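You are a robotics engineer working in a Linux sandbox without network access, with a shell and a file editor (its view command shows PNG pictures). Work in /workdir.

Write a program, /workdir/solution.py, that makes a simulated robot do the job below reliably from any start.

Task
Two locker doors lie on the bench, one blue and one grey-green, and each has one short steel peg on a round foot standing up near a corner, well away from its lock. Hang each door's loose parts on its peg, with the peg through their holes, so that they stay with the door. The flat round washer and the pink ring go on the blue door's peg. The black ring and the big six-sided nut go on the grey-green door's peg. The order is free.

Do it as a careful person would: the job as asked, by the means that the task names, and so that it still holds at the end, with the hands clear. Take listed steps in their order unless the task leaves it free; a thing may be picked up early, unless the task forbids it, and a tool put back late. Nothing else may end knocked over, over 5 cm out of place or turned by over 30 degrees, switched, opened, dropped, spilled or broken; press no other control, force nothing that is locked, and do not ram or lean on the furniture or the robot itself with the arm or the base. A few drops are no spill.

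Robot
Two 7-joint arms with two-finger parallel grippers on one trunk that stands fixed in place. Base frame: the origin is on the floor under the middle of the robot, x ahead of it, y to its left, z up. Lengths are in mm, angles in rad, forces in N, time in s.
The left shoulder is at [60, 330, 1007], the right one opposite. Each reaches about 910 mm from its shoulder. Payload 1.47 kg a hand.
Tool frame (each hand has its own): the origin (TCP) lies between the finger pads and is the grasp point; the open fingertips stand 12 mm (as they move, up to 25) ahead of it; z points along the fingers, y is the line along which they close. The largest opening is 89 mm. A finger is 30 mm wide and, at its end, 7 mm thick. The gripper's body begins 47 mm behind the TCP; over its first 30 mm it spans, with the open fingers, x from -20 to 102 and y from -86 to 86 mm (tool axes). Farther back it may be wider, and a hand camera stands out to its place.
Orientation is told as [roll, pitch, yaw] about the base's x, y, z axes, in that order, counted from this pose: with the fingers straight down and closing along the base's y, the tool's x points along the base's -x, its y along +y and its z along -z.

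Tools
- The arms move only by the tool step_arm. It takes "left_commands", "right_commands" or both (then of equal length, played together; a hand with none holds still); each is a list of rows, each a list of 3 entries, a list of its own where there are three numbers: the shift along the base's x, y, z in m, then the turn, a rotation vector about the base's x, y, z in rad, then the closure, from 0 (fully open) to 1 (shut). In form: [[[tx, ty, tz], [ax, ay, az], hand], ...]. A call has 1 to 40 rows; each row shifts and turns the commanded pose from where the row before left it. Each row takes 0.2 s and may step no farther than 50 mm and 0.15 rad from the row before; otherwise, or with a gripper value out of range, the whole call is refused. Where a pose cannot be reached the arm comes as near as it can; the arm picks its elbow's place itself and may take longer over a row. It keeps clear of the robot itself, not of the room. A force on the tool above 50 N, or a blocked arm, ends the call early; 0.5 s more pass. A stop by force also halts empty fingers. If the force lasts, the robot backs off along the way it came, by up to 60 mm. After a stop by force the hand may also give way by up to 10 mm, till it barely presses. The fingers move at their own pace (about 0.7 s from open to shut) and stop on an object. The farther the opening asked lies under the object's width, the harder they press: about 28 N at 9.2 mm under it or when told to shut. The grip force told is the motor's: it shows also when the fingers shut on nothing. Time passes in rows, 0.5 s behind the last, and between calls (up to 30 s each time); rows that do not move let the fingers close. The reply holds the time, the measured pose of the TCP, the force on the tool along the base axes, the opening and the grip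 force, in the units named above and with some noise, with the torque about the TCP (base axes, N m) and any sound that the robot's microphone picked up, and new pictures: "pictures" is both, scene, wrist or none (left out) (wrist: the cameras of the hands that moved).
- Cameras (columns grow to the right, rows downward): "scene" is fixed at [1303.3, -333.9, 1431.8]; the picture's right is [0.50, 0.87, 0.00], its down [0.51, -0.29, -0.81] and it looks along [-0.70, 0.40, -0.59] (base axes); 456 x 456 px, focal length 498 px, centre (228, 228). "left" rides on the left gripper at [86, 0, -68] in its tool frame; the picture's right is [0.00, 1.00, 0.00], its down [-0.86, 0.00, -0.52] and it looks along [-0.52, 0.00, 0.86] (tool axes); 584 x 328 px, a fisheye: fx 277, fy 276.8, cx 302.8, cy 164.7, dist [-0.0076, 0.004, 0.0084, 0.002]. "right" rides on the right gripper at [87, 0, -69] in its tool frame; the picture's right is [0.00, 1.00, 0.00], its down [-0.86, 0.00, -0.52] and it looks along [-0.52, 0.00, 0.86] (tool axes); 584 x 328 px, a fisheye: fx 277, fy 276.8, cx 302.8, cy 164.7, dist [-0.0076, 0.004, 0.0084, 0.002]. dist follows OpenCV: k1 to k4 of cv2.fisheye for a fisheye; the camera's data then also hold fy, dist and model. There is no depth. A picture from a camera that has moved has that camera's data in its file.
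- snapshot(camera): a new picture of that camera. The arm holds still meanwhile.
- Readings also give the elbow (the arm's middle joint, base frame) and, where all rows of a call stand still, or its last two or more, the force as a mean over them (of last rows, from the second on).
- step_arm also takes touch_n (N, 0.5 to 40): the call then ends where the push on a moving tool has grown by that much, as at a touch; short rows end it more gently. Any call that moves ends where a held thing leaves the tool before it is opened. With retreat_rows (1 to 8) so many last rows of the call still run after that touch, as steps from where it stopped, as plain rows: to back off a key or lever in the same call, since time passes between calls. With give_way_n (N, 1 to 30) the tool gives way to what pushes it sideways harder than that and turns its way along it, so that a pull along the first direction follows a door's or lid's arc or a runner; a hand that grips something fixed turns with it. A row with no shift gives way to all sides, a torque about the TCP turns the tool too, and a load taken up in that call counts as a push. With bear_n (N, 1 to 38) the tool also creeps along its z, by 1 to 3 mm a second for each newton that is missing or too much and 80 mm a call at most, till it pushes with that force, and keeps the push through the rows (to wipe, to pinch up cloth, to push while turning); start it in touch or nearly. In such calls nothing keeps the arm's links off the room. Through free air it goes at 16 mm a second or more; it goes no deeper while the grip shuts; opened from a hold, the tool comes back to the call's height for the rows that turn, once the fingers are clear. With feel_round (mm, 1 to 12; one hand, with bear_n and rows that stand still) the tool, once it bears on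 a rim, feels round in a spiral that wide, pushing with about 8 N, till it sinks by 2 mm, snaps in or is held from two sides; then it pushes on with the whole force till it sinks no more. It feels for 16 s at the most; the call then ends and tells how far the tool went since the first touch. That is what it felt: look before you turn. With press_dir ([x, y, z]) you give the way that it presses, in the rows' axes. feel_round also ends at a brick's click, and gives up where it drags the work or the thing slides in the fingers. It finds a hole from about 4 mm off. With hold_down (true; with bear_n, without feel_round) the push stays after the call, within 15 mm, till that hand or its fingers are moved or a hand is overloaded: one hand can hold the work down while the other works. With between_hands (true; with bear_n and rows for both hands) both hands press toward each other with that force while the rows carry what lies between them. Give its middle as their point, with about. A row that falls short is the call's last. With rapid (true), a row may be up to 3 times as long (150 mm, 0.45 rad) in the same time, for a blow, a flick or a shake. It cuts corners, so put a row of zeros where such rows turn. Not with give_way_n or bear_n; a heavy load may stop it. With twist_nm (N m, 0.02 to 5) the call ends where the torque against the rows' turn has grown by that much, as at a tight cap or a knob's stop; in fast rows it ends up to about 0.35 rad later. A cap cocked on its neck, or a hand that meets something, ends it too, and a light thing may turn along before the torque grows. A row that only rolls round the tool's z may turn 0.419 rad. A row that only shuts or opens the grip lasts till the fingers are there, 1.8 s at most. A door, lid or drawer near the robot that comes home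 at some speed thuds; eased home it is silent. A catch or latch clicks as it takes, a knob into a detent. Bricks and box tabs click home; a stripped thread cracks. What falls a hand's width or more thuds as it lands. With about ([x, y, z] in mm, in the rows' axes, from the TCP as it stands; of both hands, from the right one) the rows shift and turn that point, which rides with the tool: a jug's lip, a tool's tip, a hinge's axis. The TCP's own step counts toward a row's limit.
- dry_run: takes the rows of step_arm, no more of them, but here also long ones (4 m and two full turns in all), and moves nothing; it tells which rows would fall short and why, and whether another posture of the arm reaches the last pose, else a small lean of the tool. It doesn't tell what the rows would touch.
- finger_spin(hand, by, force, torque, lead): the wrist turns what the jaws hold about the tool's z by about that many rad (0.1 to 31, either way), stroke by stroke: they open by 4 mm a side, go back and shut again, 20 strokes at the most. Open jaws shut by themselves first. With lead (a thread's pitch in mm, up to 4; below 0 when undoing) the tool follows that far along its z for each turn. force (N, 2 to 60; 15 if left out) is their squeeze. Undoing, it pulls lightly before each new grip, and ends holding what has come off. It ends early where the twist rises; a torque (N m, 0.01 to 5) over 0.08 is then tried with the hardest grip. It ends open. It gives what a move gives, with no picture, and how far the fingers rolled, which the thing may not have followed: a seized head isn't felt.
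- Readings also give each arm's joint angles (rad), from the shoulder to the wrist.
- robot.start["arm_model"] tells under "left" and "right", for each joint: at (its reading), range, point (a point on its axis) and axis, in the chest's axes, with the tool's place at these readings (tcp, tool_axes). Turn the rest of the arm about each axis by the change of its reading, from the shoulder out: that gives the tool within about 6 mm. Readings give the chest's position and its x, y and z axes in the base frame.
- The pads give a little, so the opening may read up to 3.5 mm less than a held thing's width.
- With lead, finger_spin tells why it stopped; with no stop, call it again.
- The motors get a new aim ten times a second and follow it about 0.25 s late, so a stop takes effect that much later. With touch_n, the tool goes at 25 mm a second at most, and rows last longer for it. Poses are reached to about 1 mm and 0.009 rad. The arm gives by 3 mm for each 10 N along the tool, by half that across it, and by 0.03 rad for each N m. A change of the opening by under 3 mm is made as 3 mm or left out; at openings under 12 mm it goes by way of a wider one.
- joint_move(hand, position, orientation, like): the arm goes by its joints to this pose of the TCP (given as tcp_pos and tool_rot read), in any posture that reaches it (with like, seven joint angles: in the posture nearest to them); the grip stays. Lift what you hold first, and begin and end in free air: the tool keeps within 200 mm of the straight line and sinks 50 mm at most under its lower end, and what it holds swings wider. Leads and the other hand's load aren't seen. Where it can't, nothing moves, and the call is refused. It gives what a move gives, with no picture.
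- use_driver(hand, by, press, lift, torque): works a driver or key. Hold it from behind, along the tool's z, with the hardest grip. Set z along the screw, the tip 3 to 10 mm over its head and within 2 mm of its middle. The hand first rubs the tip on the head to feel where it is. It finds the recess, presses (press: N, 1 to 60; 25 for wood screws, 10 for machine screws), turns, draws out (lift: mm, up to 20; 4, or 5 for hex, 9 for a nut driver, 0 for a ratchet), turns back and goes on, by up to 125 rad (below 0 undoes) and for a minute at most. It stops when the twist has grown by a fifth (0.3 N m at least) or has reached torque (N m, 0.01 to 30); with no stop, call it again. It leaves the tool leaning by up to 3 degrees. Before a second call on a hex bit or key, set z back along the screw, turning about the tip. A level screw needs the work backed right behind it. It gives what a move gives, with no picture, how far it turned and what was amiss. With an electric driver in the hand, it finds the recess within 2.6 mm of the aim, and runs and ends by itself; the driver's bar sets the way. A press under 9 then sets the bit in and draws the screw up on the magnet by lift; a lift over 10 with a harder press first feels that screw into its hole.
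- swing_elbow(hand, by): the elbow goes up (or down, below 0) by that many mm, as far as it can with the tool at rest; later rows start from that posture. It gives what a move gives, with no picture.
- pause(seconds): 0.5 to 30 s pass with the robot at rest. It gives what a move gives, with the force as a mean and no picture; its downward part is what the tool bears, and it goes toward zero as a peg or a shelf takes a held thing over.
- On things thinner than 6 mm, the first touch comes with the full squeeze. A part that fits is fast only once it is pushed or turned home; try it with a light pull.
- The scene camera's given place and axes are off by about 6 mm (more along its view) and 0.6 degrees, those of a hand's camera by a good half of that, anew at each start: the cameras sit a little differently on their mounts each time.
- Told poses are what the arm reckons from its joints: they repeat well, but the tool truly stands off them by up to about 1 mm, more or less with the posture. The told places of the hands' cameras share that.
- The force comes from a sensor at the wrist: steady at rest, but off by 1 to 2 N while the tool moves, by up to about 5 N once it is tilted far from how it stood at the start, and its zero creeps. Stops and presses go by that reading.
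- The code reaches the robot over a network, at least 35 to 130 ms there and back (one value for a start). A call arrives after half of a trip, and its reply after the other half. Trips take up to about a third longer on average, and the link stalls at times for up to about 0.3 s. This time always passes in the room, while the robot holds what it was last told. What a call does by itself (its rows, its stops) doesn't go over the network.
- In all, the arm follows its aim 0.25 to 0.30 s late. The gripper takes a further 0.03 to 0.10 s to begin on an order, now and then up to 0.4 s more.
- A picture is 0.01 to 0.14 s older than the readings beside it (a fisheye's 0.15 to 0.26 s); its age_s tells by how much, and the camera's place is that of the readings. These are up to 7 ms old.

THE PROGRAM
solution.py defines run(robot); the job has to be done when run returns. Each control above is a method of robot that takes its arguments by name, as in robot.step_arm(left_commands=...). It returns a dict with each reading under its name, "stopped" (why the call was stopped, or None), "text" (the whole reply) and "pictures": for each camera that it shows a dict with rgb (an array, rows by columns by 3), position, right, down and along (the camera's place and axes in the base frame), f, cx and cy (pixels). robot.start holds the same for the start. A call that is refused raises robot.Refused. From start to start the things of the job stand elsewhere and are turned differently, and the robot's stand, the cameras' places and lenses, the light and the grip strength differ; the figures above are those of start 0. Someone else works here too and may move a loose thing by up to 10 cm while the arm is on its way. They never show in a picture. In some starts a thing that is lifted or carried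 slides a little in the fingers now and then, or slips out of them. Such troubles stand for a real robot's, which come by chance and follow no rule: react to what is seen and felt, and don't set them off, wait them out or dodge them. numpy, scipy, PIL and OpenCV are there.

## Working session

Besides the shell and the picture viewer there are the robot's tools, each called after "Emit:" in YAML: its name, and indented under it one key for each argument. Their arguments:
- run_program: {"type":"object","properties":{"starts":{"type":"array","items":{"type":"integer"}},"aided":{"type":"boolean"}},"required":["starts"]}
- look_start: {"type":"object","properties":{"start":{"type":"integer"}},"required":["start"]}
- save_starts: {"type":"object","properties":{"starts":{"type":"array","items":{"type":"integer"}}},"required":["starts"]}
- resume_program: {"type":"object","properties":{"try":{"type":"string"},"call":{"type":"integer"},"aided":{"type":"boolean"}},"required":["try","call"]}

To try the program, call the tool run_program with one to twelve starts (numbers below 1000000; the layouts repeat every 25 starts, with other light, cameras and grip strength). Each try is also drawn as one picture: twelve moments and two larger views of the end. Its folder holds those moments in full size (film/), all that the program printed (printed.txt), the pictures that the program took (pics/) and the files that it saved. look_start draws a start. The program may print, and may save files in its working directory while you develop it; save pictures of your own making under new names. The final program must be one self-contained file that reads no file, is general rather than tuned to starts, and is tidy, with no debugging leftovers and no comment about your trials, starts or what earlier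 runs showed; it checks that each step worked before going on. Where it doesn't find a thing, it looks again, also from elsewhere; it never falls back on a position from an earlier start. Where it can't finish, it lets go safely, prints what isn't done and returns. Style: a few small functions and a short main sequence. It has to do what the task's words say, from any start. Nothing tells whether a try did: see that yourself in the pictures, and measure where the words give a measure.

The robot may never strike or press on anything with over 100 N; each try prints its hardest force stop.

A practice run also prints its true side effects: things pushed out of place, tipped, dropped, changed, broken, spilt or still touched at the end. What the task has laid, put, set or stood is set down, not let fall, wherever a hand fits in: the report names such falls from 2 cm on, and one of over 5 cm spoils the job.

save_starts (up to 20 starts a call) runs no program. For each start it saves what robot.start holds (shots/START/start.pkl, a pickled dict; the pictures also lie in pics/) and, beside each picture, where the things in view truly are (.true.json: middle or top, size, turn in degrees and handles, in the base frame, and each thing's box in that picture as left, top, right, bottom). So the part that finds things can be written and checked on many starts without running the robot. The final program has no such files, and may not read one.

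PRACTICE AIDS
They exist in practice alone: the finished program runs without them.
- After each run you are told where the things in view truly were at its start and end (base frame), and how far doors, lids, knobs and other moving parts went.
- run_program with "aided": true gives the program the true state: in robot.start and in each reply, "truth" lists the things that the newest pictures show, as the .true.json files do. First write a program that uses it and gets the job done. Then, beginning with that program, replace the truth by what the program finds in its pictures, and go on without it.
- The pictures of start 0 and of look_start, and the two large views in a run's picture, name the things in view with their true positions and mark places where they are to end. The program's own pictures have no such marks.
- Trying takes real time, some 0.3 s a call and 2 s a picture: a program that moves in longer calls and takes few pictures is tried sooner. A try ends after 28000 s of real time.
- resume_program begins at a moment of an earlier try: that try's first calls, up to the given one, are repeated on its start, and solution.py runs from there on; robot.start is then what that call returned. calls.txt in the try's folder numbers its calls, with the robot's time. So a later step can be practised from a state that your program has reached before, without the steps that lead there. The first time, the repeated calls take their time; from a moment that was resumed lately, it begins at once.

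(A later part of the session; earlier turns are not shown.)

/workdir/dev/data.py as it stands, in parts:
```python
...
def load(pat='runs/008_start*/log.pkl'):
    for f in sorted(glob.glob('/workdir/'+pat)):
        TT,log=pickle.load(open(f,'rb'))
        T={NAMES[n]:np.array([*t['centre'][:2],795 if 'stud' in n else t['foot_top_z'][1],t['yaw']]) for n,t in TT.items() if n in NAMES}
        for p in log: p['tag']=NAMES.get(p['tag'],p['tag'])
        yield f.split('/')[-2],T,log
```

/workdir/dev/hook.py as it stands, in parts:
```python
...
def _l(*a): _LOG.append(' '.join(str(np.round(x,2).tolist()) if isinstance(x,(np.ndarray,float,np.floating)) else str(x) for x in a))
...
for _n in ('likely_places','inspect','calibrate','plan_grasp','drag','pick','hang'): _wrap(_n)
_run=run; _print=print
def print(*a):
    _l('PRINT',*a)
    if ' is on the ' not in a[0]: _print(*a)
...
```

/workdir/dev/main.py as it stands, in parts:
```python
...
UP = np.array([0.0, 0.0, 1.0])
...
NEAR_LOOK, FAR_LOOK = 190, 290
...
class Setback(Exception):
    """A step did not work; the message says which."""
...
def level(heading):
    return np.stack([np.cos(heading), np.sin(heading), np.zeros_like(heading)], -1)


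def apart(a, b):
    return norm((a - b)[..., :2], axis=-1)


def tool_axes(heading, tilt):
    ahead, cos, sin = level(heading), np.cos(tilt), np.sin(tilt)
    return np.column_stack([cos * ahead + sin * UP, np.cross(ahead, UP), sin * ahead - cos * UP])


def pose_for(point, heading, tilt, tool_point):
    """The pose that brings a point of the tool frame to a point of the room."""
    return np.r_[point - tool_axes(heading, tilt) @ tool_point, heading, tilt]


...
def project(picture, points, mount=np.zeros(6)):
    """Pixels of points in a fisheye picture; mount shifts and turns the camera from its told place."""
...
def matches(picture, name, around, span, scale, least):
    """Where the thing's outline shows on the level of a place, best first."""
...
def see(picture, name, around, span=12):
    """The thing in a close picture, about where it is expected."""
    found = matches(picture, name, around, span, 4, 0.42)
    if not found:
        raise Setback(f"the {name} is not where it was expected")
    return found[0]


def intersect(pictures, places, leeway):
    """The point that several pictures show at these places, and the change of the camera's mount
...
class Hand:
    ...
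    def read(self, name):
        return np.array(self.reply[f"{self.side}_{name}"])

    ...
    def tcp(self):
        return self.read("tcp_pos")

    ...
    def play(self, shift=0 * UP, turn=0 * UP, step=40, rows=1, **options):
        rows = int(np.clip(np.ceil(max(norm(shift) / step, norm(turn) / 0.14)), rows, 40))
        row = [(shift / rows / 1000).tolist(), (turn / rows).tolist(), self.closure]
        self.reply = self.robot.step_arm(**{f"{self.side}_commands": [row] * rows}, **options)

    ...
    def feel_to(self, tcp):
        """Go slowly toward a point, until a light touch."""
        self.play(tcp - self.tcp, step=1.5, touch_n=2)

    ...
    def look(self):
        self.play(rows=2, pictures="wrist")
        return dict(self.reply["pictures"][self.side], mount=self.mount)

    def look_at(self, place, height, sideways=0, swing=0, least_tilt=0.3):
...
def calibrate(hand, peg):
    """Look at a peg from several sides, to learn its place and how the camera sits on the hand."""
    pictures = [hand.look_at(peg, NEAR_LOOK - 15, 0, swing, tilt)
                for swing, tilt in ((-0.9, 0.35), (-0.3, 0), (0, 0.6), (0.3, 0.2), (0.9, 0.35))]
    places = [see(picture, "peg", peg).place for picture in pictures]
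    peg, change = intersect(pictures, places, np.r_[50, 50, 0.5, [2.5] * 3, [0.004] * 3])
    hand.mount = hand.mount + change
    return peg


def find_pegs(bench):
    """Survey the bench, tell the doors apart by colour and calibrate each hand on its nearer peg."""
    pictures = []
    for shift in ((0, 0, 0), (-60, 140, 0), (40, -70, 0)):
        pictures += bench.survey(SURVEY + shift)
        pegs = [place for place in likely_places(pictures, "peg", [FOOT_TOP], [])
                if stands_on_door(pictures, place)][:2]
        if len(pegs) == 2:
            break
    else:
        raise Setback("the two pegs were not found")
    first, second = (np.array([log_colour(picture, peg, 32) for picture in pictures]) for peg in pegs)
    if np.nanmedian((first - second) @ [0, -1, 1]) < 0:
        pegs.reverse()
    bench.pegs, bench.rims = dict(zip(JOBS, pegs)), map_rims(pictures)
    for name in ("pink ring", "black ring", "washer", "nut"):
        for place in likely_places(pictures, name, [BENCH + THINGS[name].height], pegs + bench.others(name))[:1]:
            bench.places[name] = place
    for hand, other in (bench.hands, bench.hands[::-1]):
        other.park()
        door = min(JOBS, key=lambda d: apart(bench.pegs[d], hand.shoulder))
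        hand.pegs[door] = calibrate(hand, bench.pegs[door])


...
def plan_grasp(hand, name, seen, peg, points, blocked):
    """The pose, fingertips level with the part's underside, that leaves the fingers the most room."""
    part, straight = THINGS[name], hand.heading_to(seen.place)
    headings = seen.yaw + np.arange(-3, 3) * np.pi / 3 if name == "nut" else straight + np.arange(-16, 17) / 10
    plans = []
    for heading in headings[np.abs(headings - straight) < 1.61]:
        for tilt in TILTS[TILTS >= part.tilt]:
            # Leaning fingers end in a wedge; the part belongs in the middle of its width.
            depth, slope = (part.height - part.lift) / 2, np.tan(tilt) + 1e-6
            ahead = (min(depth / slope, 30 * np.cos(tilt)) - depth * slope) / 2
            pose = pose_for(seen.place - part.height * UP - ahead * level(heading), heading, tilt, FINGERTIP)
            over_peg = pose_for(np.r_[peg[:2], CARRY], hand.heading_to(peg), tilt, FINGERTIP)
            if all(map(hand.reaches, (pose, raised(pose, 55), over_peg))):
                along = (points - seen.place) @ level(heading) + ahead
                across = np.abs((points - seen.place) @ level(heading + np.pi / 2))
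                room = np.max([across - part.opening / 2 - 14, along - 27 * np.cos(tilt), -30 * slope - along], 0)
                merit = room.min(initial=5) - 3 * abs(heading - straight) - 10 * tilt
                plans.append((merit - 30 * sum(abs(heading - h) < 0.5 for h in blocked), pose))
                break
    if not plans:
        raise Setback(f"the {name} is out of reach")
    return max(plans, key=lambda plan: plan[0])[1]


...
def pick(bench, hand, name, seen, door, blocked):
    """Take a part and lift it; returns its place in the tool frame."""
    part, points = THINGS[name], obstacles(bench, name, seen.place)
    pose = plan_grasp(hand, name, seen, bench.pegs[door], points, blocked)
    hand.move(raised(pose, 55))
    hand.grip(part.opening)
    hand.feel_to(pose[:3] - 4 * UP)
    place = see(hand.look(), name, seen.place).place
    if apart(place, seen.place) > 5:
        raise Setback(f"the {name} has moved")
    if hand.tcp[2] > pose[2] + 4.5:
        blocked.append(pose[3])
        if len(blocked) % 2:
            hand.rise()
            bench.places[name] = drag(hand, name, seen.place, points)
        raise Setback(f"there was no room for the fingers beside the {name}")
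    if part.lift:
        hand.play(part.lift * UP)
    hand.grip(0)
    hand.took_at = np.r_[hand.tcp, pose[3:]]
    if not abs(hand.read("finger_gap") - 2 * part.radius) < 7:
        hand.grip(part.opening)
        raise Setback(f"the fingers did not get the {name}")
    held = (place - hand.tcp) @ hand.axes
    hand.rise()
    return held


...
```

```bash
cd /workdir && cat > dev/t6.py <<'E'
import sys,pickle; sys.path.insert(0,'dev')
import main as M, numpy as np
from scipy.optimize import least_squares
np.set_printoptions(precision=2,suppress=True,linewidth=200)
P=pickle.load(open(sys.argv[1]+'/log.pkl','rb'))
for side in (0,1):
    obs=[]
    for p in P:
        left=p['f']==P[12]['f'] and p['cx']==P[12]['cx'] and p['fy']==P[12]['fy'] and np.allclose(p['dist'],P[12]['dist']) 
        if (p['tcp'][1]>0)!=(side==0) or p['gap']<80: continue
        q=dict(p,mount=np.zeros(6))
        for n,t in p['truth'].items():
            c=np.array([*t['centre'][:2],795 if n.endswith('peg') else t['foot_top_z'][1]])
            if M.apart(c,p['position'])>200: continue
            m=M.matches(q,'peg' if n.endswith('peg') else n,c,12,4,.72)
            if m: obs.append((q,c,M.project(q,m[0].place)))
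    for withf in (0,1):
        def r(x): return np.r_[np.ravel([M.project(dict(q,f=q['f']*(1+x[9]*withf),fy=q['fy']*(1+x[9]*withf)),c+x[6:9],x[:6])-px for q,c,px in obs]),x[6:9]/1.5,x[9]]
        s=least_squares(r,np.zeros(10),x_scale=[1,1,1,.004,.004,.004,1,1,1,.01]); x=s.x
        print('LR'[side],len(obs),'shift',x[:3],'rot mrad',x[3:6]*1000,'arm',x[6:9],'f%',round(x[9]*100,2),'rms px',round(np.sqrt(np.mean(s.fun[:-4]**2)),2))
E
python3 dev/t6.py runs/009_start0; grep -n -A75 'INSPECT black' runs/009_start0/log.txt | cut -c1-170 | head -120
```

```text
L 72 shift [ -4.2   -1.26 -10.11] rot mrad [-5.1   4.39  0.75] arm [-0.36 -1.18 -0.66] f% 0.0 rms px 0.3
L 72 shift [ -4.33  -1.26 -11.13] rot mrad [-5.12  4.86  0.78] arm [-0.36 -1.18 -0.69] f% 0.37 rms px 0.29
R 94 shift [ 0.89  3.87 -0.46] rot mrad [ 7.06 -1.05  0.63] arm [-5.28  0.14  2.59] f% 0.0 rms px 2.13
R 94 shift [0.75 3.88 0.87] rot mrad [ 6.88 -0.55  0.63] arm [-5.34  0.17  2.63] f% -0.5 rms px 2.13
389:INSPECT black ring [846.5, -162.77, 792.0]
390-   454.7 r tcp [837.6, -211.4, 889.8] rot [-0.0, 0.34, -2.93] gap 88.8 F [0.5, 0.3, 0.8] q [0.0, 1.1, 0.4, 0.7, -0.4, 1.0, 0.1]  
391-   455.7 r tcp [837.2, -210.5, 888.6] rot [-0.0, 0.34, -2.93] gap 88.8 F [0.5, 0.5, 0.3] q [0.0, 1.1, 0.4, 0.8, -0.4, 1.0, 0.1]  PIC114
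392-   457.0 r tcp [817.9, -124.4, 889.1] rot [0.01, 0.35, -2.93] gap 88.8 F [0.5, 0.1, 0.5] q [0.1, 1.1, 0.3, 0.8, -0.4, 1.0, 0.2]  
393-   458.0 r tcp [817.4, -122.9, 888.9] rot [0.0, 0.35, -2.93] gap 88.8 F [0.6, 0.4, 0.3] q [0.1, 1.1, 0.3, 0.8, -0.4, 1.0, 0.2]  PIC115
394-    see 114 black ring 0.85 [848.5, -164.27, 792.0] d [2.0, -1.5, 0.0] ERR [-1.5, 0.7, 0.0] tilt 0
395-    see 115 black ring 0.86 [848.75, -164.52, 792.0] d [2.25, -1.75, 0.0] ERR [-1.3, 0.5, 0.0] tilt 0
396-    see 114 black ring 0.86 [848.74, -164.37, 792.63] d [0.0, 0.0, 0.0] ERR [-1.3, 0.6, 0.6] tilt 0
397-    see 115 black ring 0.86 [848.74, -164.37, 792.63] d [0.0, 0.0, 0.0] ERR [-1.3, 0.6, 0.6] tilt 0
398-INSPECT -> Match(score=np.float32(0.8575936), place=array([ 848.74198468, -164.36841399,  792.63426993]), yaw=np.float64(0.0))
399-PICK black ring grey-green
400-PLAN_GRASP black ring [751.09, -321.15, 795.0]
401-PLAN_GRASP -> [847.07, -164.72, 810.03, 0.21, 0.45]
402-   459.4 r tcp [847.6, -165.0, 865.6] rot [0.0, 0.45, -2.93] gap 88.8 F [1.2, 0.2, 0.8] q [0.1, 1.1, 0.3, 0.9, -0.4, 0.8, 0.2]  
403-   460.7 r tcp [847.4, -164.7, 865.5] rot [0.0, 0.45, -2.93] gap 48.3 F [0.5, 0.5, 0.4] q [0.1, 1.1, 0.3, 0.9, -0.4, 0.8, 0.2]  
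404-   469.2 r tcp [847.3, -164.7, 808.6] rot [0.0, 0.45, -2.93] gap 48.3 F [0.6, 0.6, 0.9] q [0.1, 1.2, 0.3, 0.9, -0.4, 0.7, 0.2] STOP stopped in row 40 (right hand): th
405-   470.3 r tcp [847.3, -164.6, 808.7] rot [0.0, 0.45, -2.93] gap 48.3 F [0.4, 0.5, 0.5] q [0.1, 1.2, 0.3, 0.9, -0.4, 0.7, 0.2]  PIC116
406-    see 116 black ring 0.87 [849.49, -164.62, 792.63] d [0.75, -0.25, 0.0] ERR [-0.5, 0.4, 0.6] tilt 0
407-   471.1 r tcp [847.2, -164.7, 809.9] rot [0.0, 0.45, -2.93] gap 48.3 F [0.4, 0.5, 0.1] q [0.1, 1.2, 0.3, 0.9, -0.4, 0.7, 0.2]  
408-   472.8 r tcp [847.3, -164.7, 809.9] rot [0.0, 0.45, -2.93] gap 39.3 F [0.5, 0.5, 0.3] q [0.1, 1.2, 0.3, 0.9, -0.4, 0.7, 0.2]  
409-   474.2 r tcp [847.0, -164.5, 859.7] rot [0.0, 0.45, -2.93] gap 39.3 F [0.5, 0.3, 0.0] q [0.1, 1.1, 0.3, 0.9, -0.4, 0.8, 0.1]  
410-PICK -> [-5.6, 0.34, 16.48]
411-HANG black ring [-5.6, 0.34, 16.48] grey-green
412-   477.4 r tcp [691.2, -322.4, 857.1] rot [-0.0, 0.46, -3.13] gap 39.3 F [0.3, 0.4, 0.1] q [-0.3, 0.5, 0.3, 2.0, -0.3, 0.3, 0.2]  
413-   478.4 r tcp [691.3, -322.3, 857.4] rot [-0.0, 0.46, -3.12] gap 39.3 F [0.5, 0.6, 0.1] q [-0.3, 0.5, 0.3, 2.0, -0.3, 0.3, 0.2]  PIC117
414-    see 117 peg 0.91 [753.59, -324.15, 795.0] d [2.5, -3.0, 0.0] ERR [-0.4, 0.8, 0.0] tilt 0
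415-    see 117 black ring 0.72 [693.29, -322.05, 840.14] d [-0.25, 0.5, 0.0] ERR [-0.7, 0.9, 0.1] tilt 0
416-   480.1 r tcp [751.8, -323.6, 857.0] rot [-0.0, 0.46, -3.13] gap 39.3 F [0.4, 0.8, 0.3] q [-0.2, 0.6, 0.3, 1.7, -0.3, 0.4, 0.2]  
417-   481.2 r tcp [751.5, -323.6, 857.3] rot [-0.0, 0.46, -3.13] gap 39.3 F [0.3, 0.8, 0.2] q [-0.2, 0.6, 0.3, 1.7, -0.3, 0.4, 0.2]  PIC118
418-    see 118 black ring 0.75 [753.74, -323.6, 840.04] d [0.0, 0.25, 0.0] ERR [-0.3, 1.4, 0.0] tilt 0
419-   482.4 r tcp [752.2, -325.0, 844.4] rot [-0.0, 0.46, -3.12] gap 39.3 F [0.3, 0.6, -0.1] q [-0.2, 0.6, 0.3, 1.7, -0.3, 0.4, 0.2]  
420-   486.1 r tcp [751.9, -324.6, 824.5] rot [-0.0, 0.46, -3.12] gap 39.3 F [0.8, 0.7, 0.6] q [-0.2, 0.7, 0.2, 1.7, -0.4, 0.3, 0.2] STOP stopped in row 16 (right hand): 
421-   487.2 r tcp [751.9, -324.8, 824.6] rot [-0.0, 0.46, -3.13] gap 39.3 F [0.6, 0.5, 0.2] q [-0.2, 0.7, 0.2, 1.7, -0.4, 0.3, 0.2]  PIC119
422-    see 119 black ring 0.75 [754.14, -325.3, 807.34] d [0.0, -0.25, 0.0] ERR [0.1, 0.7, 0.3] tilt 0
423-    see 119 black ring 0.75 [753.89, -325.3, 807.0] d [-0.25, 0.0, 0.0] ERR [-0.1, 0.7, 0.0] tilt 0
424-   488.3 r tcp [751.9, -324.8, 824.5] rot [-0.0, 0.46, -3.13] gap 48.3 F [0.7, 0.6, 0.2] q [-0.2, 0.7, 0.2, 1.7, -0.4, 0.3, 0.2]  
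425-   490.3 r tcp [752.1, -324.4, 859.5] rot [-0.0, 0.46, -3.13] gap 48.3 F [0.4, 0.6, 0.2] q [-0.2, 0.6, 0.3, 1.7, -0.3, 0.4, 0.2]  
426-HANG -> [753.59, -324.15, 807.0]
427:INSPECT black ring [753.59, -324.15, 807.0]
428-   492.2 r tcp [739.8, -369.9, 906.4] rot [0.0, 0.3, -3.13] gap 88.4 F [0.1, 0.5, 0.2] q [-0.3, 0.6, 0.3, 1.5, -0.2, 0.8, 0.1]  
429-   493.2 r tcp [739.8, -369.8, 906.5] rot [0.0, 0.3, -3.13] gap 88.4 F [0.2, 0.5, 0.2] q [-0.3, 0.6, 0.3, 1.5, -0.2, 0.8, 0.1]  PIC120
430-   494.5 r tcp [738.8, -279.1, 906.2] rot [0.0, 0.3, -3.13] gap 88.4 F [0.4, 0.3, -0.3] q [-0.2, 0.6, 0.3, 1.5, -0.3, 0.8, 0.2]  
431-   495.5 r tcp [738.7, -278.2, 906.6] rot [0.0, 0.3, -3.13] gap 88.4 F [0.2, 0.1, 0.0] q [-0.2, 0.6, 0.3, 1.5, -0.3, 0.8, 0.2]  PIC121
432-    see 120 black ring 0.83 [753.34, -324.4, 807.0] d [-0.25, -0.25, 0.0] ERR [-0.7, 1.6, 0.0] tilt 0
433-    see 121 black ring 0.79 [753.34, -324.9, 807.0] d [-0.25, -0.75, 0.0] ERR [-0.7, 1.1, 0.0] tilt 0
434-    see 120 black ring 0.84 [753.61, -324.91, 808.04] d [0.0, -0.25, 0.0] ERR [-0.4, 1.1, 1.0] tilt 0
435-    see 121 black ring 0.8 [753.61, -324.66, 808.04] d [0.0, 0.0, 0.0] ERR [-0.4, 1.3, 1.0] tilt 0
436-INSPECT -> Match(score=np.float32(0.8351668), place=array([ 753.47179656, -324.78050245,  807.5185949 ]), yaw=np.float64(0.0))
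437-INSPECT nut [687.54, -117.76, 793.0]
438-   497.9 r tcp [688.2, -166.4, 892.7] rot [0.0, 0.3, -2.82] gap 88.4 F [0.5, 0.2, 0.0] q [-0.1, 0.5, 0.4, 1.7, -0.3, 0.7, 0.1]  
439-   499.1 r tcp [688.3, -166.4, 892.9] rot [0.0, 0.3, -2.82] gap 88.4 F [0.4, 0.1, 0.0] q [-0.1, 0.5, 0.4, 1.7, -0.3, 0.7, 0.1]  PIC122
440-   500.5 r tcp [659.2, -79.7, 892.3] rot [-0.0, 0.3, -2.82] gap 88.4 F [0.4, 0.2, 0.4] q [0.1, 0.5, 0.4, 1.7, -0.3, 0.7, 0.3]  
441-   502.4 r tcp [658.3, -79.5, 892.1] rot [-0.0, 0.3, -2.82] gap 88.4 F [0.4, 0.1, 0.3] q [0.1, 0.5, 0.4, 1.7, -0.3, 0.7, 0.3]  PIC123
442-    see 122 nut 0.89 [691.04, -119.26, 793.0] d [3.5, -1.5, 0.0] ERR [-1.0, 0.7, 0.0] tilt 0
443-    see 123 nut 0.87 [690.54, -118.76, 793.0] d [3.0, -1.0, 0.0] ERR [-1.5, 1.2, 0.0] tilt 0
444-    see 122 nut 0.89 [690.48, -119.11, 791.67] d [0.0, 0.0, 0.0] ERR [-1.5, 0.9, -1.3] tilt 0
445-    see 123 nut 0.87 [690.23, -119.36, 791.67] d [-0.25, -0.25, 0.0] ERR [-1.8, 0.6, -1.3] tilt 0
446-INSPECT -> Match(score=np.float32(0.8943235), place=array([ 690.4295815 , -119.20220936,  791.99408043]), yaw=np.float64(0.9599310885968811))
447-PICK nut grey-green
448-PLAN_GRASP nut [751.09, -321.15, 795.0]
449-PLAN_GRASP -> [690.07, -118.43, 807.69, -1.13, 0.3]
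450-   506.3 r tcp [690.0, -117.3, 862.5] rot [-0.0, 0.3, 2.01] gap 88.4 F [0.4, 0.4, -0.2] q [0.4, 0.8, 0.0, 1.2, -0.3, 1.1, 1.7]  
451-   507.5 r tcp [690.1, -117.5, 862.5] rot [-0.0, 0.3, 2.01] gap 33.2 F [0.3, 0.5, -0.2] q [0.4, 0.8, 0.0, 1.2, -0.3, 1.1, 1.7]  
452-   515.6 r tcp [690.5, -117.2, 809.5] rot [-0.0, 0.3, 2.01] gap 33.2 F [0.4, 0.6, 1.1] q [0.4, 0.8, -0.0, 1.3, -0.3, 1.0, 1.7] STOP stopped in row 38 (right hand): th
453-   516.7 r tcp [690.5, -117.2, 809.5] rot [-0.0, 0.3, 2.01] gap 33.2 F [0.4, 0.5, 0.5] q [0.4, 0.8, -0.0, 1.3, -0.3, 1.0, 1.7]  PIC124
454-    see 124 nut FAILED around [690.43, -119.2, 791.99] [687.0, -218.0, 786.0]
455-PICK SETBACK the nut is not where it was expected
456-PRINT Trying again: the nut is not where it was expected.
457-   518.1 r tcp [690.5, -117.1, 809.5] rot [-0.0, 0.3, 2.01] gap 33.2 F [0.3, 0.4, 0.5] q [0.4, 0.8, -0.0, 1.3, -0.3, 1.0, 1.7]  
458-   519.5 r tcp [690.8, -117.3, 858.6] rot [-0.0, 0.3, 2.01] gap 33.2 F [0.3, 0.5, -0.8] q [0.4, 0.8, -0.0, 1.2, -0.3, 1.1, 1.7]  
459-INSPECT nut [690.43, -119.2, 791.99]
460-   522.6 r tcp [691.1, -167.7, 891.7] rot [0.0, 0.3, -2.82] gap 88.8 F [0.4, 0.0, 0.2] q [-0.1, 0.5, 0.4, 1.7, -0.3, 0.7, 0.1]  
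461-   523.6 r tcp [690.9, -167.2, 891.8] rot [0.0, 0.3, -2.82] gap 88.8 F [0.4, 0.2, 0.1] q [-0.1, 0.5, 0.4, 1.7, -0.3, 0.7, 0.1]  PIC125
462-   524.8 r tcp [662.6, -81.5, 890.9] rot [-0.0, 0.3, -2.82] gap 88.8 F [0.5, 0.1, 0.4] q [0.1, 0.5, 0.4, 1.7, -0.3, 0.7, 0.3]  
463-   525.9 r tcp [662.4, -81.2, 891.4] rot [-0.01, 0.3, -2.82] gap 88.8 F [0.2, 0.1, 0.3] q [0.1, 0.5, 0.4, 1.7, -0.3, 0.7, 0.3]  PIC126
464-    see 125 nut FAILED around [690.43, -119.2, 791.99] [687.0, -218.0, 786.0]
465-INSPECT SETBACK the nut is not where it was expected
466-   527.3 r tcp [591.6, -130.1, 968.0] rot [0.01, 0.5, -2.78] gap 88.8 F [0.6, 0.9, 0.2] q [-0.1, 0.0, 0.5, 2.2, -0.1, 0.4, 0.1]  
467-   528.4 r tcp [592.0, -129.9, 968.4] rot [0.0, 0.5, -2.78] gap 88.8 F [0.6, 0.7, 0.5] q [-0.1, 0.0, 0.5, 2.2, -0.1, 0.4, 0.0]  PIC127
468-   529.6 r tcp [662.6, -128.8, 969.0] rot [0.0, 0.49, -2.82] gap 88.8 F [0.5, 0.7, 0.2] q [-0.1, 0.3, 0.4, 1.9, -0.2, 0.5, 0.2]  
469-   530.6 r tcp [662.2, -128.6, 969.2] rot [0.0, 0.49, -2.82] gap 88.8 F [0.6, 0.7, 0.3] q [-0.1, 0.3, 0.4, 1.9, -0.2, 0.5, 0.2]  PIC128
470-LIKELY_PLACES nut [793.0, 813.0, 833.0]
471-LIKELY_PLACES -> [[686.0, -216.0, 793.0]]
472-INSPECT nut [685.64, -216.24, 793.0]
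473-   533.0 r tcp [679.8, -262.5, 892.9] rot [-0.0, 0.3, -2.96] gap 88.8 F [0.1, 0.7, -0.1] q [-0.2, 0.4, 0.4, 1.8, -0.2, 0.6, 0.1]  
474-   534.0 r tcp [679.8, -262.9, 892.8] rot [-0.0, 0.3, -2.96] gap 88.8 F [0.4, 0.5, 0.1] q [-0.2, 0.4, 0.4, 1.8, -0.2, 0.6, 0.1]  PIC129
475-   535.6 r tcp [662.9, -173.9, 893.3] rot [-0.0, 0.3, -2.96] gap 88.8 F [0.2, 0.2, 0.0] q [-0.1, 0.4, 0.4, 1.8, -0.3, 0.6, 0.3]  
476-   536.7 r tcp [662.8, -174.1, 893.2] rot [-0.0, 0.3, -2.96] gap 88.8 F [0.3, 0.3, 0.0] q [-0.1, 0.4, 0.4, 1.8, -0.3, 0.6, 0.3]  PIC130
477-    see 129 nut 0.91 [686.14, -216.49, 793.0] d [0.5, -0.25, 0.0] ERR [-0.9, 1.5, 0.0] tilt 0
478-    see 130 nut 0.87 [686.39, -216.49, 793.0] d [0.75, -0.25, 0.0] ERR [-0.6, 1.5, 0.0] tilt 0
479-    see 129 nut 0.91 [686.04, -216.49, 793.09] d [-0.25, 0.0, 0.0] ERR [-1.0, 1.5, 0.1] tilt 0
480-    see 130 nut 0.87 [686.29, -216.49, 793.09] d [0.0, 0.0, 0.0] ERR [-0.7, 1.5, 0.1] tilt 0
481-INSPECT -> Match(score=np.float32(0.9070563), place=array([ 686.19200316, -216.49444362,  793.18528833]), yaw=np.float64(0.6544984694978735))
482-PICK nut grey-green
483-PLAN_GRASP nut [751.09, -321.15, 795.0]
484-PLAN_GRASP -> [685.52, -217.01, 808.88, 0.65, 0.3]
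485-   539.2 r tcp [686.2, -218.1, 863.7] rot [0.0, 0.3, -2.48] gap 88.8 F [0.3, 0.4, 0.3] q [-0.3, 0.6, 0.5, 1.8, -0.2, 0.6, -0.4]  
486-   540.4 r tcp [686.2, -217.7, 864.0] rot [0.0, 0.3, -2.48] gap 32.8 F [0.2, 0.5, 0.3] q [-0.3, 0.6, 0.5, 1.8, -0.2, 0.6, -0.4]  
487-   548.7 r tcp [686.1, -217.2, 809.1] rot [0.0, 0.3, -2.48] gap 32.8 F [0.3, 0.1, 0.7] q [-0.3, 0.7, 0.5, 1.8, -0.2, 0.5, -0.4] STOP stopped in row 38 (right hand): t
488-   549.7 r tcp [686.0, -217.2, 809.1] rot [0.0, 0.3, -2.48] gap 32.8 F [0.2, 0.2, 0.5] q [-0.3, 0.7, 0.5, 1.8, -0.2, 0.5, -0.4]  PIC131
489-    see 131 nut 0.8 [686.44, -217.24, 793.19] d [0.25, -0.75, 0.0] ERR [-0.6, 0.8, 0.2] tilt 0
490-   550.8 r tcp [686.0, -217.5, 811.4] rot [0.0, 0.3, -2.48] gap 32.8 F [0.0, 0.3, 0.2] q [-0.3, 0.6, 0.5, 1.8, -0.2, 0.5, -0.4]  
491-   551.8 r tcp [686.0, -217.4, 811.3] rot [0.0, 0.3, -2.48] gap 27.5 F [0.1, 0.4, 0.2] q [-0.3, 0.6, 0.5, 1.8, -0.2, 0.5, -0.4]  
492-   553.2 r tcp [685.9, -217.8, 859.3] rot [0.0, 0.3, -2.48] gap 27.5 F [0.3, 0.2, -0.2] q [-0.3, 0.6, 0.5, 1.8, -0.2, 0.6, -0.4]  
493-PICK -> [-4.96, 0.11, 17.43]
494-HANG nut [-4.96, 0.11, 17.43] grey-green
495-   554.5 r tcp [689.0, -269.7, 859.3] rot [0.0, 0.3, -2.81] gap 0.0 F [0.3, 0.2, -0.2] q [-0.3, 0.5, 0.4, 1.8, -0.2, 0.6, -0.1] STOP stopped in row 4 (right hand): th
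496-HANG SETBACK the right hand was stopped on its way
497-   555.7 r tcp [689.1, -269.7, 859.4] rot [0.0, 0.3, -2.81] gap 0.0 F [0.1, 0.3, 0.1] q [-0.3, 0.5, 0.4, 1.8, -0.2, 0.6, -0.1]  
498-PRINT Trying again: the right hand was stopped on its way.
499-   556.9 r tcp [689.1, -269.6, 859.4] rot [0.0, 0.3, -2.81] gap 0.0 F [0.2, 0.1, 0.0] q [-0.3, 0.5, 0.4, 1.8, -0.2, 0.6, -0.1]  
500-   557.8 r tcp [688.8, -269.6, 869.2] rot [0.0, 0.3, -2.81] gap 0.0 F [0.2, 0.3, 0.0] q [-0.3, 0.5, 0.4, 1.8, -0.2, 0.6, -0.1]  
501-INSPECT nut [689.52, -269.77, 793.0]
502-   558.8 r tcp [678.9, -316.6, 892.4] rot [-0.01, 0.3, -3.05] gap 88.8 F [0.4, 0.4, -0.1] q [-0.3, 0.4, 0.3, 1.9, -0.2, 0.6, 0.0]  
```

```bash
cd /workdir && sed -n '502,570p' runs/009_start0/log.txt | cut -c1-150 | grep -v 'gap 88'; cat > /tmp/mc.py <<'E'
import sys; sys.path.insert(0,'/workdir/dev')
import main as M, numpy as np
rng=np.random.default_rng(0)
def pic(pose,mount=np.zeros(6)):
    R=M.tool_axes(*pose[3:]); C=R@np.array([[0,1,0],[-.855,0,-.519],[-.519,0,.855]]).T
    return dict(position=pose[:3]+R@M.CAMERA,right=C[:,0],down=C[:,1],along=C[:,2],f=277,fy=277,cx=302,cy=164,dist=np.zeros(4),mount=mount)
def view(place,h,side,swing,tilt,ahead=0):
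    eye=place+h*M.UP-(h*np.tan(tilt-.545)-ahead)*M.level(swing+0.)+side*M.level(swing+np.pi/2); return M.pose_for(eye,swing+0.,tilt,M.CAMERA)
def seen(pose,P,true,est,z):
    p=pic(pose); px=M.project(p,P+rng.normal(0,.3,3),true)+rng.normal(0,.3,2)
    from scipy.optimize import least_squares
    return np.r_[least_squares(lambda x:M.project(p,np.r_[x,z],est)-px,P[:2]).x,z]
for name,V in {'old':[(175,0,-.9,.35),(175,0,-.3,0),(175,0,0,.6),(175,0,.3,.2),(175,0,.9,.35)],
  'side80':[(175,0,-.9,.35),(175,80,0,.1),(175,-80,0,.1),(175,80,0,.6),(175,-80,0,.6),(175,0,.9,.35)],
  'side90b':[(175,0,-.9,.35),(175,90,0,.3),(175,-90,0,.3),(140,0,0,0),(290,0,0,.5),(175,0,.9,.35)],
  'side90c':[(175,90,-.8,.35),(175,-90,-.8,.35),(140,0,0,0),(175,0,0,.6),(175,90,.8,.35),(175,-90,.8,.35)],
  'side90d':[(175,0,-.9,.35),(175,110,0,.3),(175,-110,0,.3),(140,0,0,0),(175,0,0,.6),(175,0,.9,.35)],
  }.items():
    E=[]
    for _ in range(150):
        true=rng.normal(0,1,6)*[2.5,2.5,6,.005,.005,.005]; P=np.array([700,0,795+rng.normal(0,1)])
        poses=[view(P,*v) for v in V]
        X,m=M.intersect([pic(q) for q in poses],[seen(q,P,true,np.zeros(6),795) for q in poses],np.r_[50,50,1,3,3,7,[.005]*3])
        Q=P-[0,0,3]; two=[view(Q,190,s,0,.3) for s in(-45,45)]
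        Y,_=M.intersect([pic(q,m) for q in two],[seen(q,Q,true,m,792) for q in two],np.r_[50,50,50,np.zeros(6)])
        held=np.array([-5,0,17.]); S=P+[0,0,25]; q=M.pose_for(S,0.,.3,held)
        H=seen(q,S,true,m,820)
        E.append(np.r_[X-P,Y-Q,(H-X)[:2]])
    print(name,np.round(np.std(E,0),2))
E
python3 /tmp/mc.py
```

```text
    see 132 nut FAILED around [689.52, -269.77, 793.0] [690.0, -235.0, 786.0]
INSPECT SETBACK the nut is not where it was expected
LIKELY_PLACES nut [793.0, 813.0, 833.0]
LIKELY_PLACES -> [[689.0, -233.0, 793.0]]
INSPECT nut [689.27, -233.46, 793.0]
    see 136 nut 0.9 [688.77, -233.96, 793.0] d [-0.5, -0.5, 0.0] ERR [-1.2, 1.0, 0.0] tilt 0
    see 137 nut 0.89 [688.77, -233.96, 793.0] d [-0.5, -0.5, 0.0] ERR [-1.2, 1.0, 0.0] tilt 0
    see 136 nut 0.9 [688.77, -233.96, 793.0] d [0.0, 0.0, 0.0] ERR [-1.2, 1.0, 0.0] tilt 0
    see 137 nut 0.89 [688.77, -233.96, 793.0] d [0.0, 0.0, 0.0] ERR [-1.2, 1.0, 0.0] tilt 0
INSPECT -> Match(score=np.float32(0.89642125), place=array([ 688.77001601, -233.9582466 ,  793.        ]), yaw=np.float64(0.6544984694978735))
PICK nut grey-green
PLAN_GRASP nut [751.09, -321.15, 795.0]
PLAN_GRASP -> [688.88, -234.8, 808.7, 1.7, 0.3]
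   579.9 r tcp [689.3, -234.7, 863.3] rot [0.0, 0.3, -1.44] gap 32.8 F [0.1, -0.4, 0.2] q [-0.4, 0.8, 0.7, 1.4, -0.2, 1.1, -1.5]  
   588.2 r tcp [689.7, -234.4, 809.3] rot [0.0, 0.3, -1.44] gap 32.8 F [0.1, -0.2, 0.6] q [-0.4, 0.9, 0.7, 1.4, -0.3, 1.0, -1.5] STOP stopped in row 3
   589.2 r tcp [689.7, -234.4, 809.3] rot [0.0, 0.3, -1.44] gap 32.8 F [0.0, -0.5, 0.5] q [-0.4, 0.9, 0.7, 1.4, -0.3, 1.0, -1.5]  PIC138
    see 138 nut 0.81 [688.52, -234.96, 793.0] d [-0.25, -1.0, 0.0] ERR [-1.5, 0.0, 0.0] tilt 0
   590.3 r tcp [689.6, -234.7, 811.2] rot [0.0, 0.3, -1.44] gap 32.8 F [0.0, -0.4, 0.0] q [-0.4, 0.9, 0.7, 1.4, -0.3, 1.0, -1.5]  
   591.3 r tcp [689.7, -234.8, 811.2] rot [0.0, 0.3, -1.44] gap 27.5 F [0.1, -0.5, 0.1] q [-0.4, 0.9, 0.7, 1.4, -0.3, 1.0, -1.5]  
   592.8 r tcp [689.0, -234.1, 859.2] rot [0.0, 0.3, -1.44] gap 27.5 F [0.2, 0.1, -0.3] q [-0.4, 0.8, 0.7, 1.4, -0.2, 1.1, -1.5]  
PICK -> [-5.4, -1.23, 17.38]
HANG nut [-5.4, -1.23, 17.38] grey-green
   596.0 r tcp [693.9, -323.2, 859.4] rot [-0.0, 0.3, -3.13] gap 27.5 F [0.6, 0.6, -0.2] q [-0.2, 0.5, 0.2, 1.8, -0.2, 0.5, 0.1]  
   597.0 r tcp [693.9, -322.7, 859.1] rot [-0.0, 0.3, -3.12] gap 27.5 F [0.6, 0.6, -0.3] q [-0.2, 0.5, 0.2, 1.8, -0.2, 0.5, 0.1]  PIC139
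    see 139 black ring 0.81 [753.84, -324.4, 807.0] d [2.75, -3.25, 0.0] ERR [-0.2, 1.6, 0.0] tilt 0
    see 139 nut 0.55 [692.93, -322.67, 840.91] d [-1.0, -1.25, 0.0] ERR [-0.1, 1.3, -0.1] tilt 0
   598.9 r tcp [753.5, -323.9, 859.3] rot [-0.0, 0.3, -3.12] gap 27.5 F [0.0, 0.5, -0.4] q [-0.1, 0.7, 0.2, 1.5, -0.2, 0.7, 0.1]  
   600.0 r tcp [753.0, -323.9, 859.1] rot [-0.0, 0.3, -3.12] gap 27.5 F [0.0, 0.5, -0.3] q [-0.1, 0.7, 0.2, 1.5, -0.2, 0.7, 0.1]  PIC140
    see 140 nut 0.65 [751.78, -324.37, 840.91] d [-1.25, -1.75, 0.0] ERR [-1.2, 0.6, -0.1] tilt 1
   601.4 r tcp [754.6, -323.0, 846.6] rot [-0.0, 0.3, -3.12] gap 27.5 F [0.2, 0.6, -0.3] q [-0.1, 0.7, 0.2, 1.5, -0.2, 0.6, 0.1]  
   603.5 r tcp [755.1, -323.3, 838.4] rot [-0.0, 0.3, -3.12] gap 27.5 F [0.2, 0.4, 0.3] q [-0.1, 0.7, 0.2, 1.5, -0.2, 0.6, 0.1] STOP stopped in row 8 
   604.6 r tcp [755.1, -323.3, 838.4] rot [-0.0, 0.3, -3.12] gap 27.5 F [0.1, 0.4, 0.1] q [-0.1, 0.7, 0.2, 1.5, -0.2, 0.6, 0.1]  PIC141
    see 141 nut 0.71 [753.88, -324.02, 820.21] d [-1.25, -2.0, 0.0] ERR [-1.1, 1.0, 0.2] tilt 1
    see 141 nut 0.7 [753.63, -324.02, 820.0] d [-0.25, 0.0, 0.0] ERR [-1.4, 1.0, 0.0] tilt 1
   606.0 r tcp [755.1, -323.3, 838.5] rot [-0.0, 0.3, -3.13] gap 33.6 F [0.3, 0.4, 0.0] q [-0.1, 0.7, 0.2, 1.5, -0.2, 0.6, 0.1]  
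   607.0 r tcp [754.4, -323.4, 858.6] rot [-0.0, 0.3, -3.13] gap 33.6 F [0.2, 0.7, -0.2] q [-0.1, 0.7, 0.2, 1.5, -0.2, 0.7, 0.1]  
HANG -> [752.98, -323.67, 820.0]
INSPECT nut [752.98, -323.67, 820.0]
    see 142 nut 0.85 [753.98, -323.42, 820.0] d [1.0, 0.25, 0.0] ERR [-1.0, 1.6, 0.0] tilt 0
    see 143 nut 0.87 [753.73, -323.42, 820.0] d [0.75, 0.25, 0.0] ERR [-1.3, 1.6, 0.0] tilt 0
    see 142 nut 0.85 [753.85, -323.41, 819.99] d [0.0, 0.0, 0.0] ERR [-1.1, 1.6, -0.0] tilt 0
    see 143 nut 0.87 [753.85, -323.41, 819.99] d [0.0, 0.0, 0.0] ERR [-1.1, 1.6, -0.0] tilt 0
INSPECT -> Match(score=np.float32(0.8682958), place=array([ 753.85357957, -323.41063505,  819.99296145]), yaw=np.float64(0.17453292519943295))
PRINT The washer is NOT on the blue door's peg.
PRINT The pink ring is NOT on the blue door's peg.
PRINT The black ring is on the grey-green door's peg.
PRINT The nut is on the grey-green door's peg.
old [0.28 0.3  0.72 1.47 0.42 5.77 1.95 0.55]
side80 [0.3  0.31 0.71 0.49 0.39 1.42 0.58 0.5 ]
side90b [0.29 0.28 0.83 0.5  0.41 1.65 0.51 0.47]
side90c [0.3  0.23 0.69 0.47 0.31 1.43 0.6  0.44]
side90d [0.33 0.29 0.7  0.51 0.42 1.46 0.6  0.48]
```

```bash
cd /workdir && python3 - <<'E'
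s=open('dev/main.py').read()
def rep(a,b):
    global s
    assert s.count(a)==1,(s.count(a),a); s=s.replace(a,b)
rep('''    pictures = [hand.look_at(peg, NEAR_LOOK - 15, 0, swing, tilt)
                for swing, tilt in ((-0.9, 0.35), (-0.3, 0), (0, 0.6), (0.3, 0.2), (0.9, 0.35))]
    places = [see(picture, "peg", peg).place for picture in pictures]
    peg, change = intersect(pictures, places, np.r_[50, 50, 0.5, [2.5] * 3, [0.004] * 3])
''','''    views = ((175, -90, -0.8, 0.35), (175, 90, -0.8, 0.35), (145, 0, 0, 0), (175, 0, 0, 0.6),
             (175, -90, 0.8, 0.35), (175, 90, 0.8, 0.35))
    pictures = [hand.look_at(peg, *view) for view in views]
    for _ in range(2):
        pictures = [dict(picture, mount=hand.mount) for picture in pictures]
        places = [see(picture, "peg", peg, 18).place for picture in pictures]
        peg, change = intersect(pictures, places, np.r_[50, 50, 0.7, 3, 3, 7, [0.005] * 3])
        hand.mount = hand.mount + change
''')
rep('''    hand.mount = hand.mount + change
    return peg''','''    return peg''')
rep("hand.pegs[door] = calibrate(","bench.pegs[door] = hand.pegs[door] = calibrate(")
rep("seen.yaw + np.arange(-3, 3) * np.pi / 3","seen.yaw + np.arange(-3.5, 3) * np.pi / 3")
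rep('self.play(rows=2, pictures="wrist")','self.play(rows=4, pictures="wrist")')
rep('''    place = see(hand.look(), name, seen.place).place
    if apart(place, seen.place) > 5:
        raise Setback(f"the {name} has moved")
    if hand.tcp[2] > pose[2] + 4.5:
''','''    above = hand.tcp[2] - pose[2] if hand.reply["stopped"] else 0
    place = see(hand.look(), name, seen.place + (above < 5) * above * UP).place
    if apart(place, seen.place) > 6:
        raise Setback(f"the {name} has moved")
    if above >= 5:
''')
rep('hand.feel_to(pose[:3] - 4 * UP)','hand.feel_to(pose[:3] - 5 * UP)')
open('dev/main.py','w').write(s)
s=open('dev/hook.py').read()
s=s.replace("_run=run;","_cal=calibrate\ndef calibrate(h,p):\n    r=_cal(h,p); _l('MOUNT',h.side,h.mount*[1,1,1,1e3,1e3,1e3]); return r\n_run=run;")
open('dev/hook.py','w').write(s)
E
cat dev/main.py dev/hook.py > solution.py
```

```text
(no output)
```

Emit:
run_program:
  starts: [0,1,3]
  aided: true

```text
start 0: the program ran to its end; ended at 437 s after 228 calls; force stops 0; side effects: none; picture: runs/010_start0/film.png
truly, at the start (base frame, mm): washer middle [722.0, 383.0, 781.0], turned 85.0 degrees; blue locker door's stay stud middle [754.0, 145.0, 796.0], turned -90.0 degrees; handle ring middle [624.0, 8.0, 786.0], turned -152.0 degrees; black handle ring middle [850.0, -165.0, 786.0], turned -94.0 degrees; teal locker door's stay stud middle [754.0, -325.0, 796.0], turned -90.0 degrees; big nut middle [692.0, -120.0, 786.0], turned -154.0 degrees; near latch rod of the blue locker door middle [756.0, -13.0, 793.0], slid to 0.0 (shut 0.0, open 16.0)
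truly, at the end (base frame, mm): washer middle [755.0, 145.0, 796.0], turned 55.0 degrees; blue locker door's stay stud middle [754.0, 145.0, 796.0], turned -90.0 degrees; handle ring middle [755.0, 145.0, 804.0], turned -136.0 degrees; black handle ring middle [755.0, -325.0, 801.0], turned -106.0 degrees; teal locker door's stay stud middle [754.0, -325.0, 796.0], turned -90.0 degrees; big nut middle [753.0, -325.0, 813.0], turned -179.0 degrees; near latch rod of the teal locker door middle [756.0, -483.0, 793.0], slid to 0.0 (shut 0.0, open 16.0)
truly, parts that move: near latch rod of the blue locker door slides from 0 (shut) to 16 (open) mm: 0 at the start, 0 to 0 on the way, -0 at the end; near latch rod of the teal locker door slides from 0 (shut) to 16 (open) mm: 0 at the start, 0 to 0 on the way, 0 at the end; middle bench drawer slides from 0 (shut) to 328 (open) mm: 0 at the start, 0 to 0 on the way, 0 at the end; right bench drawer slides from 0 (shut) to 328 (open) mm: 0 at the start, 0 to 0 on the way, 0 at the end; far latch rod of the teal locker door slides from 0 (shut) to 16 (open) mm: 0 at the start, 0 to 0 on the way, 0 at the end; latch spindle of the blue locker door turns from 0 (shut) to 60 (open) degrees: 0 at the start, 0 to 0 on the way, -0 at the end; far latch rod of the blue locker door slides from 0 (shut) to 16 (open) mm: -0 at the start, -0 to -0 on the way, -0 at the end; left bench drawer slides from 0 (shut) to 328 (open) mm: 0 at the start, 0 to 0 on the way, 0 at the end
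Trying again: the fingers did not get the washer.
Trying again: the washer is not where it was expected.
Trying again: the fingers did not get the washer.
Trying again: the nut slipped out of the fingers.

start 1: the program ran to its end; ended at 357 s after 181 calls; force stops 0; side effects: none; picture: runs/010_start1/film.png
truly, at the start (base frame, mm): washer middle [817.0, 439.0, 781.0], turned 64.0 degrees; blue locker door's stay stud middle [720.0, 110.0, 796.0], turned -90.0 degrees; handle ring middle [727.0, -167.0, 786.0], turned 129.0 degrees; black handle ring middle [853.0, -186.0, 786.0], turned 6.0 degrees; teal locker door's stay stud middle [720.0, -360.0, 796.0], turned -90.0 degrees; big nut middle [668.0, -209.0, 786.0], turned 70.0 degrees; near latch rod of the teal locker door middle [722.0, -518.0, 793.0], slid to 0.0 (shut 0.0, open 16.0); near latch rod of the blue locker door middle [722.0, -48.0, 793.0], slid to 0.0 (shut 0.0, open 16.0); teal locker door middle [860.0, -445.0, 795.0], turned -90.0 degrees; lock cover middle [860.0, -490.0, 804.0], turned -90.0 degrees; middle bench drawer middle [740.0, -190.0, 650.0], slid to 0.0 (shut 0.0, open 328.0); latch spindle of the blue locker door middle [860.0, -20.0, 809.0], turned to 0.0 degrees (shut 0.0, open 60.0)
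truly, at the end (base frame, mm): washer middle [721.0, 110.0, 796.0], turned 45.0 degrees; blue locker door's stay stud middle [720.0, 110.0, 796.0], turned -90.0 degrees; handle ring middle [722.0, 111.0, 804.0], turned 94.0 degrees; black handle ring middle [721.0, -360.0, 801.0], turned -2.0 degrees; teal locker door's stay stud middle [720.0, -360.0, 796.0], turned -90.0 degrees; big nut middle [720.0, -360.0, 813.0], turned 57.0 degrees; near latch rod of the teal locker door middle [722.0, -518.0, 793.0], slid to 0.0 (shut 0.0, open 16.0)
truly, parts that move: near latch rod of the teal locker door slides from 0 (shut) to 16 (open) mm: 0 at the start, 0 to 0 on the way, 0 at the end; near latch rod of the blue locker door slides from 0 (shut) to 16 (open) mm: 0 at the start, 0 to 0 on the way, 0 at the end; middle bench drawer slides from 0 (shut) to 328 (open) mm: 0 at the start, 0 to 0 on the way, 0 at the end; latch spindle of the blue locker door turns from 0 (shut) to 60 (open) degrees: 0 at the start, 0 to 0 on the way, 0 at the end; far latch rod of the teal locker door slides from 0 (shut) to 16 (open) mm: 0 at the start, 0 to 0 on the way, 0 at the end; right bench drawer slides from 0 (shut) to 328 (open) mm: 0 at the start, 0 to 0 on the way, 0 at the end; far latch rod of the blue locker door slides from 0 (shut) to 16 (open) mm: -0 at the start, -0 to -0 on the way, 0 at the end; left bench drawer slides from 0 (shut) to 328 (open) mm: 0 at the start, 0 to 0 on the way, 0 at the end
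Trying again: the fingers did not get the washer.

start 3: the program ran to its end; ended at 778 s after 397 calls; force stops 0; side effects: big nut tipped; picture: runs/010_start3/film.png
truly, at the start (base frame, mm): washer middle [691.0, 162.0, 781.0], turned -142.0 degrees; blue locker door's stay stud middle [620.0, 53.0, 796.0], turned -90.0 degrees; handle ring middle [583.0, -253.0, 786.0], turned 119.0 degrees; black handle ring middle [929.0, -218.0, 786.0], turned -167.0 degrees; teal locker door's stay stud middle [620.0, -417.0, 796.0], turned -90.0 degrees; big nut middle [500.0, -285.0, 786.0], turned -174.0 degrees; slotted screw middle [660.0, -547.0, 822.0], turned 90.0 degrees; near latch rod of the blue locker door middle [622.0, -105.0, 793.0], slid to 0.0 (shut 0.0, open 16.0); near latch rod of the teal locker door middle [622.0, -575.0, 793.0], slid to 0.0 (shut 0.0, open 16.0); middle bench drawer middle [640.0, -240.0, 650.0], slid to 0.0 (shut 0.0, open 328.0); teal locker door middle [760.0, -502.0, 795.0], turned -90.0 degrees; lock cover middle [760.0, -547.0, 804.0], turned -90.0 degrees; latch spindle of the blue locker door middle [760.0, -77.0, 809.0], turned to 0.0 degrees (shut 0.0, open 60.0); blue locker door middle [760.0, -32.0, 795.0], turned -90.0 degrees
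truly, at the end (base frame, mm): blue locker door's stay stud middle [620.0, 53.0, 796.0], turned -90.0 degrees; handle ring middle [619.0, 53.0, 804.0], turned 137.0 degrees; black handle ring middle [617.0, -413.0, 800.0], turned 149.0 degrees; teal locker door's stay stud middle [620.0, -417.0, 796.0], turned -90.0 degrees; big nut middle [613.0, -409.0, 809.0], turned 154.0 degrees; slotted screw middle [660.0, -547.0, 822.0], turned 90.0 degrees; near latch rod of the teal locker door middle [622.0, -575.0, 793.0], slid to 0.0 (shut 0.0, open 16.0); lock cover middle [760.0, -547.0, 804.0], turned -90.0 degrees; teal locker door middle [760.0, -502.0, 795.0], turned -90.0 degrees
truly, parts that move: near latch rod of the blue locker door slides from 0 (shut) to 16 (open) mm: 0 at the start, 0 to 0 on the way, 0 at the end; near latch rod of the teal locker door slides from 0 (shut) to 16 (open) mm: 0 at the start, 0 to 0 on the way, 0 at the end; middle bench drawer slides from 0 (shut) to 328 (open) mm: 0 at the start, 0 to 0 on the way, 0 at the end; latch spindle of the blue locker door turns from 0 (shut) to 60 (open) degrees: 0 at the start, 0 to 0 on the way, 0 at the end; far latch rod of the teal locker door slides from 0 (shut) to 16 (open) mm: 0 at the start, 0 to 0 on the way, 0 at the end; far latch rod of the blue locker door slides from 0 (shut) to 16 (open) mm: -0 at the start, -0 to -0 on the way, 0 at the end; left bench drawer slides from 0 (shut) to 328 (open) mm: 0 at the start, 0 to 0 on the way, 0 at the end; vice jaw slides from 0 (shut) to 80 (open) mm: 0 at the start, 0 to 0 on the way, 0 at the end
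Trying again: the right hand was stopped on its way.
Trying again: there was no room for the fingers beside the black ring.
The nut does not sit right on its peg.
Trying again: the nut is not where it was expected.
Trying again: the nut is not where it was expected.
Trying again: the fingers did not get the nut.
Giving up: the nut was not found.
The nut is NOT on the grey-green door's peg.
```

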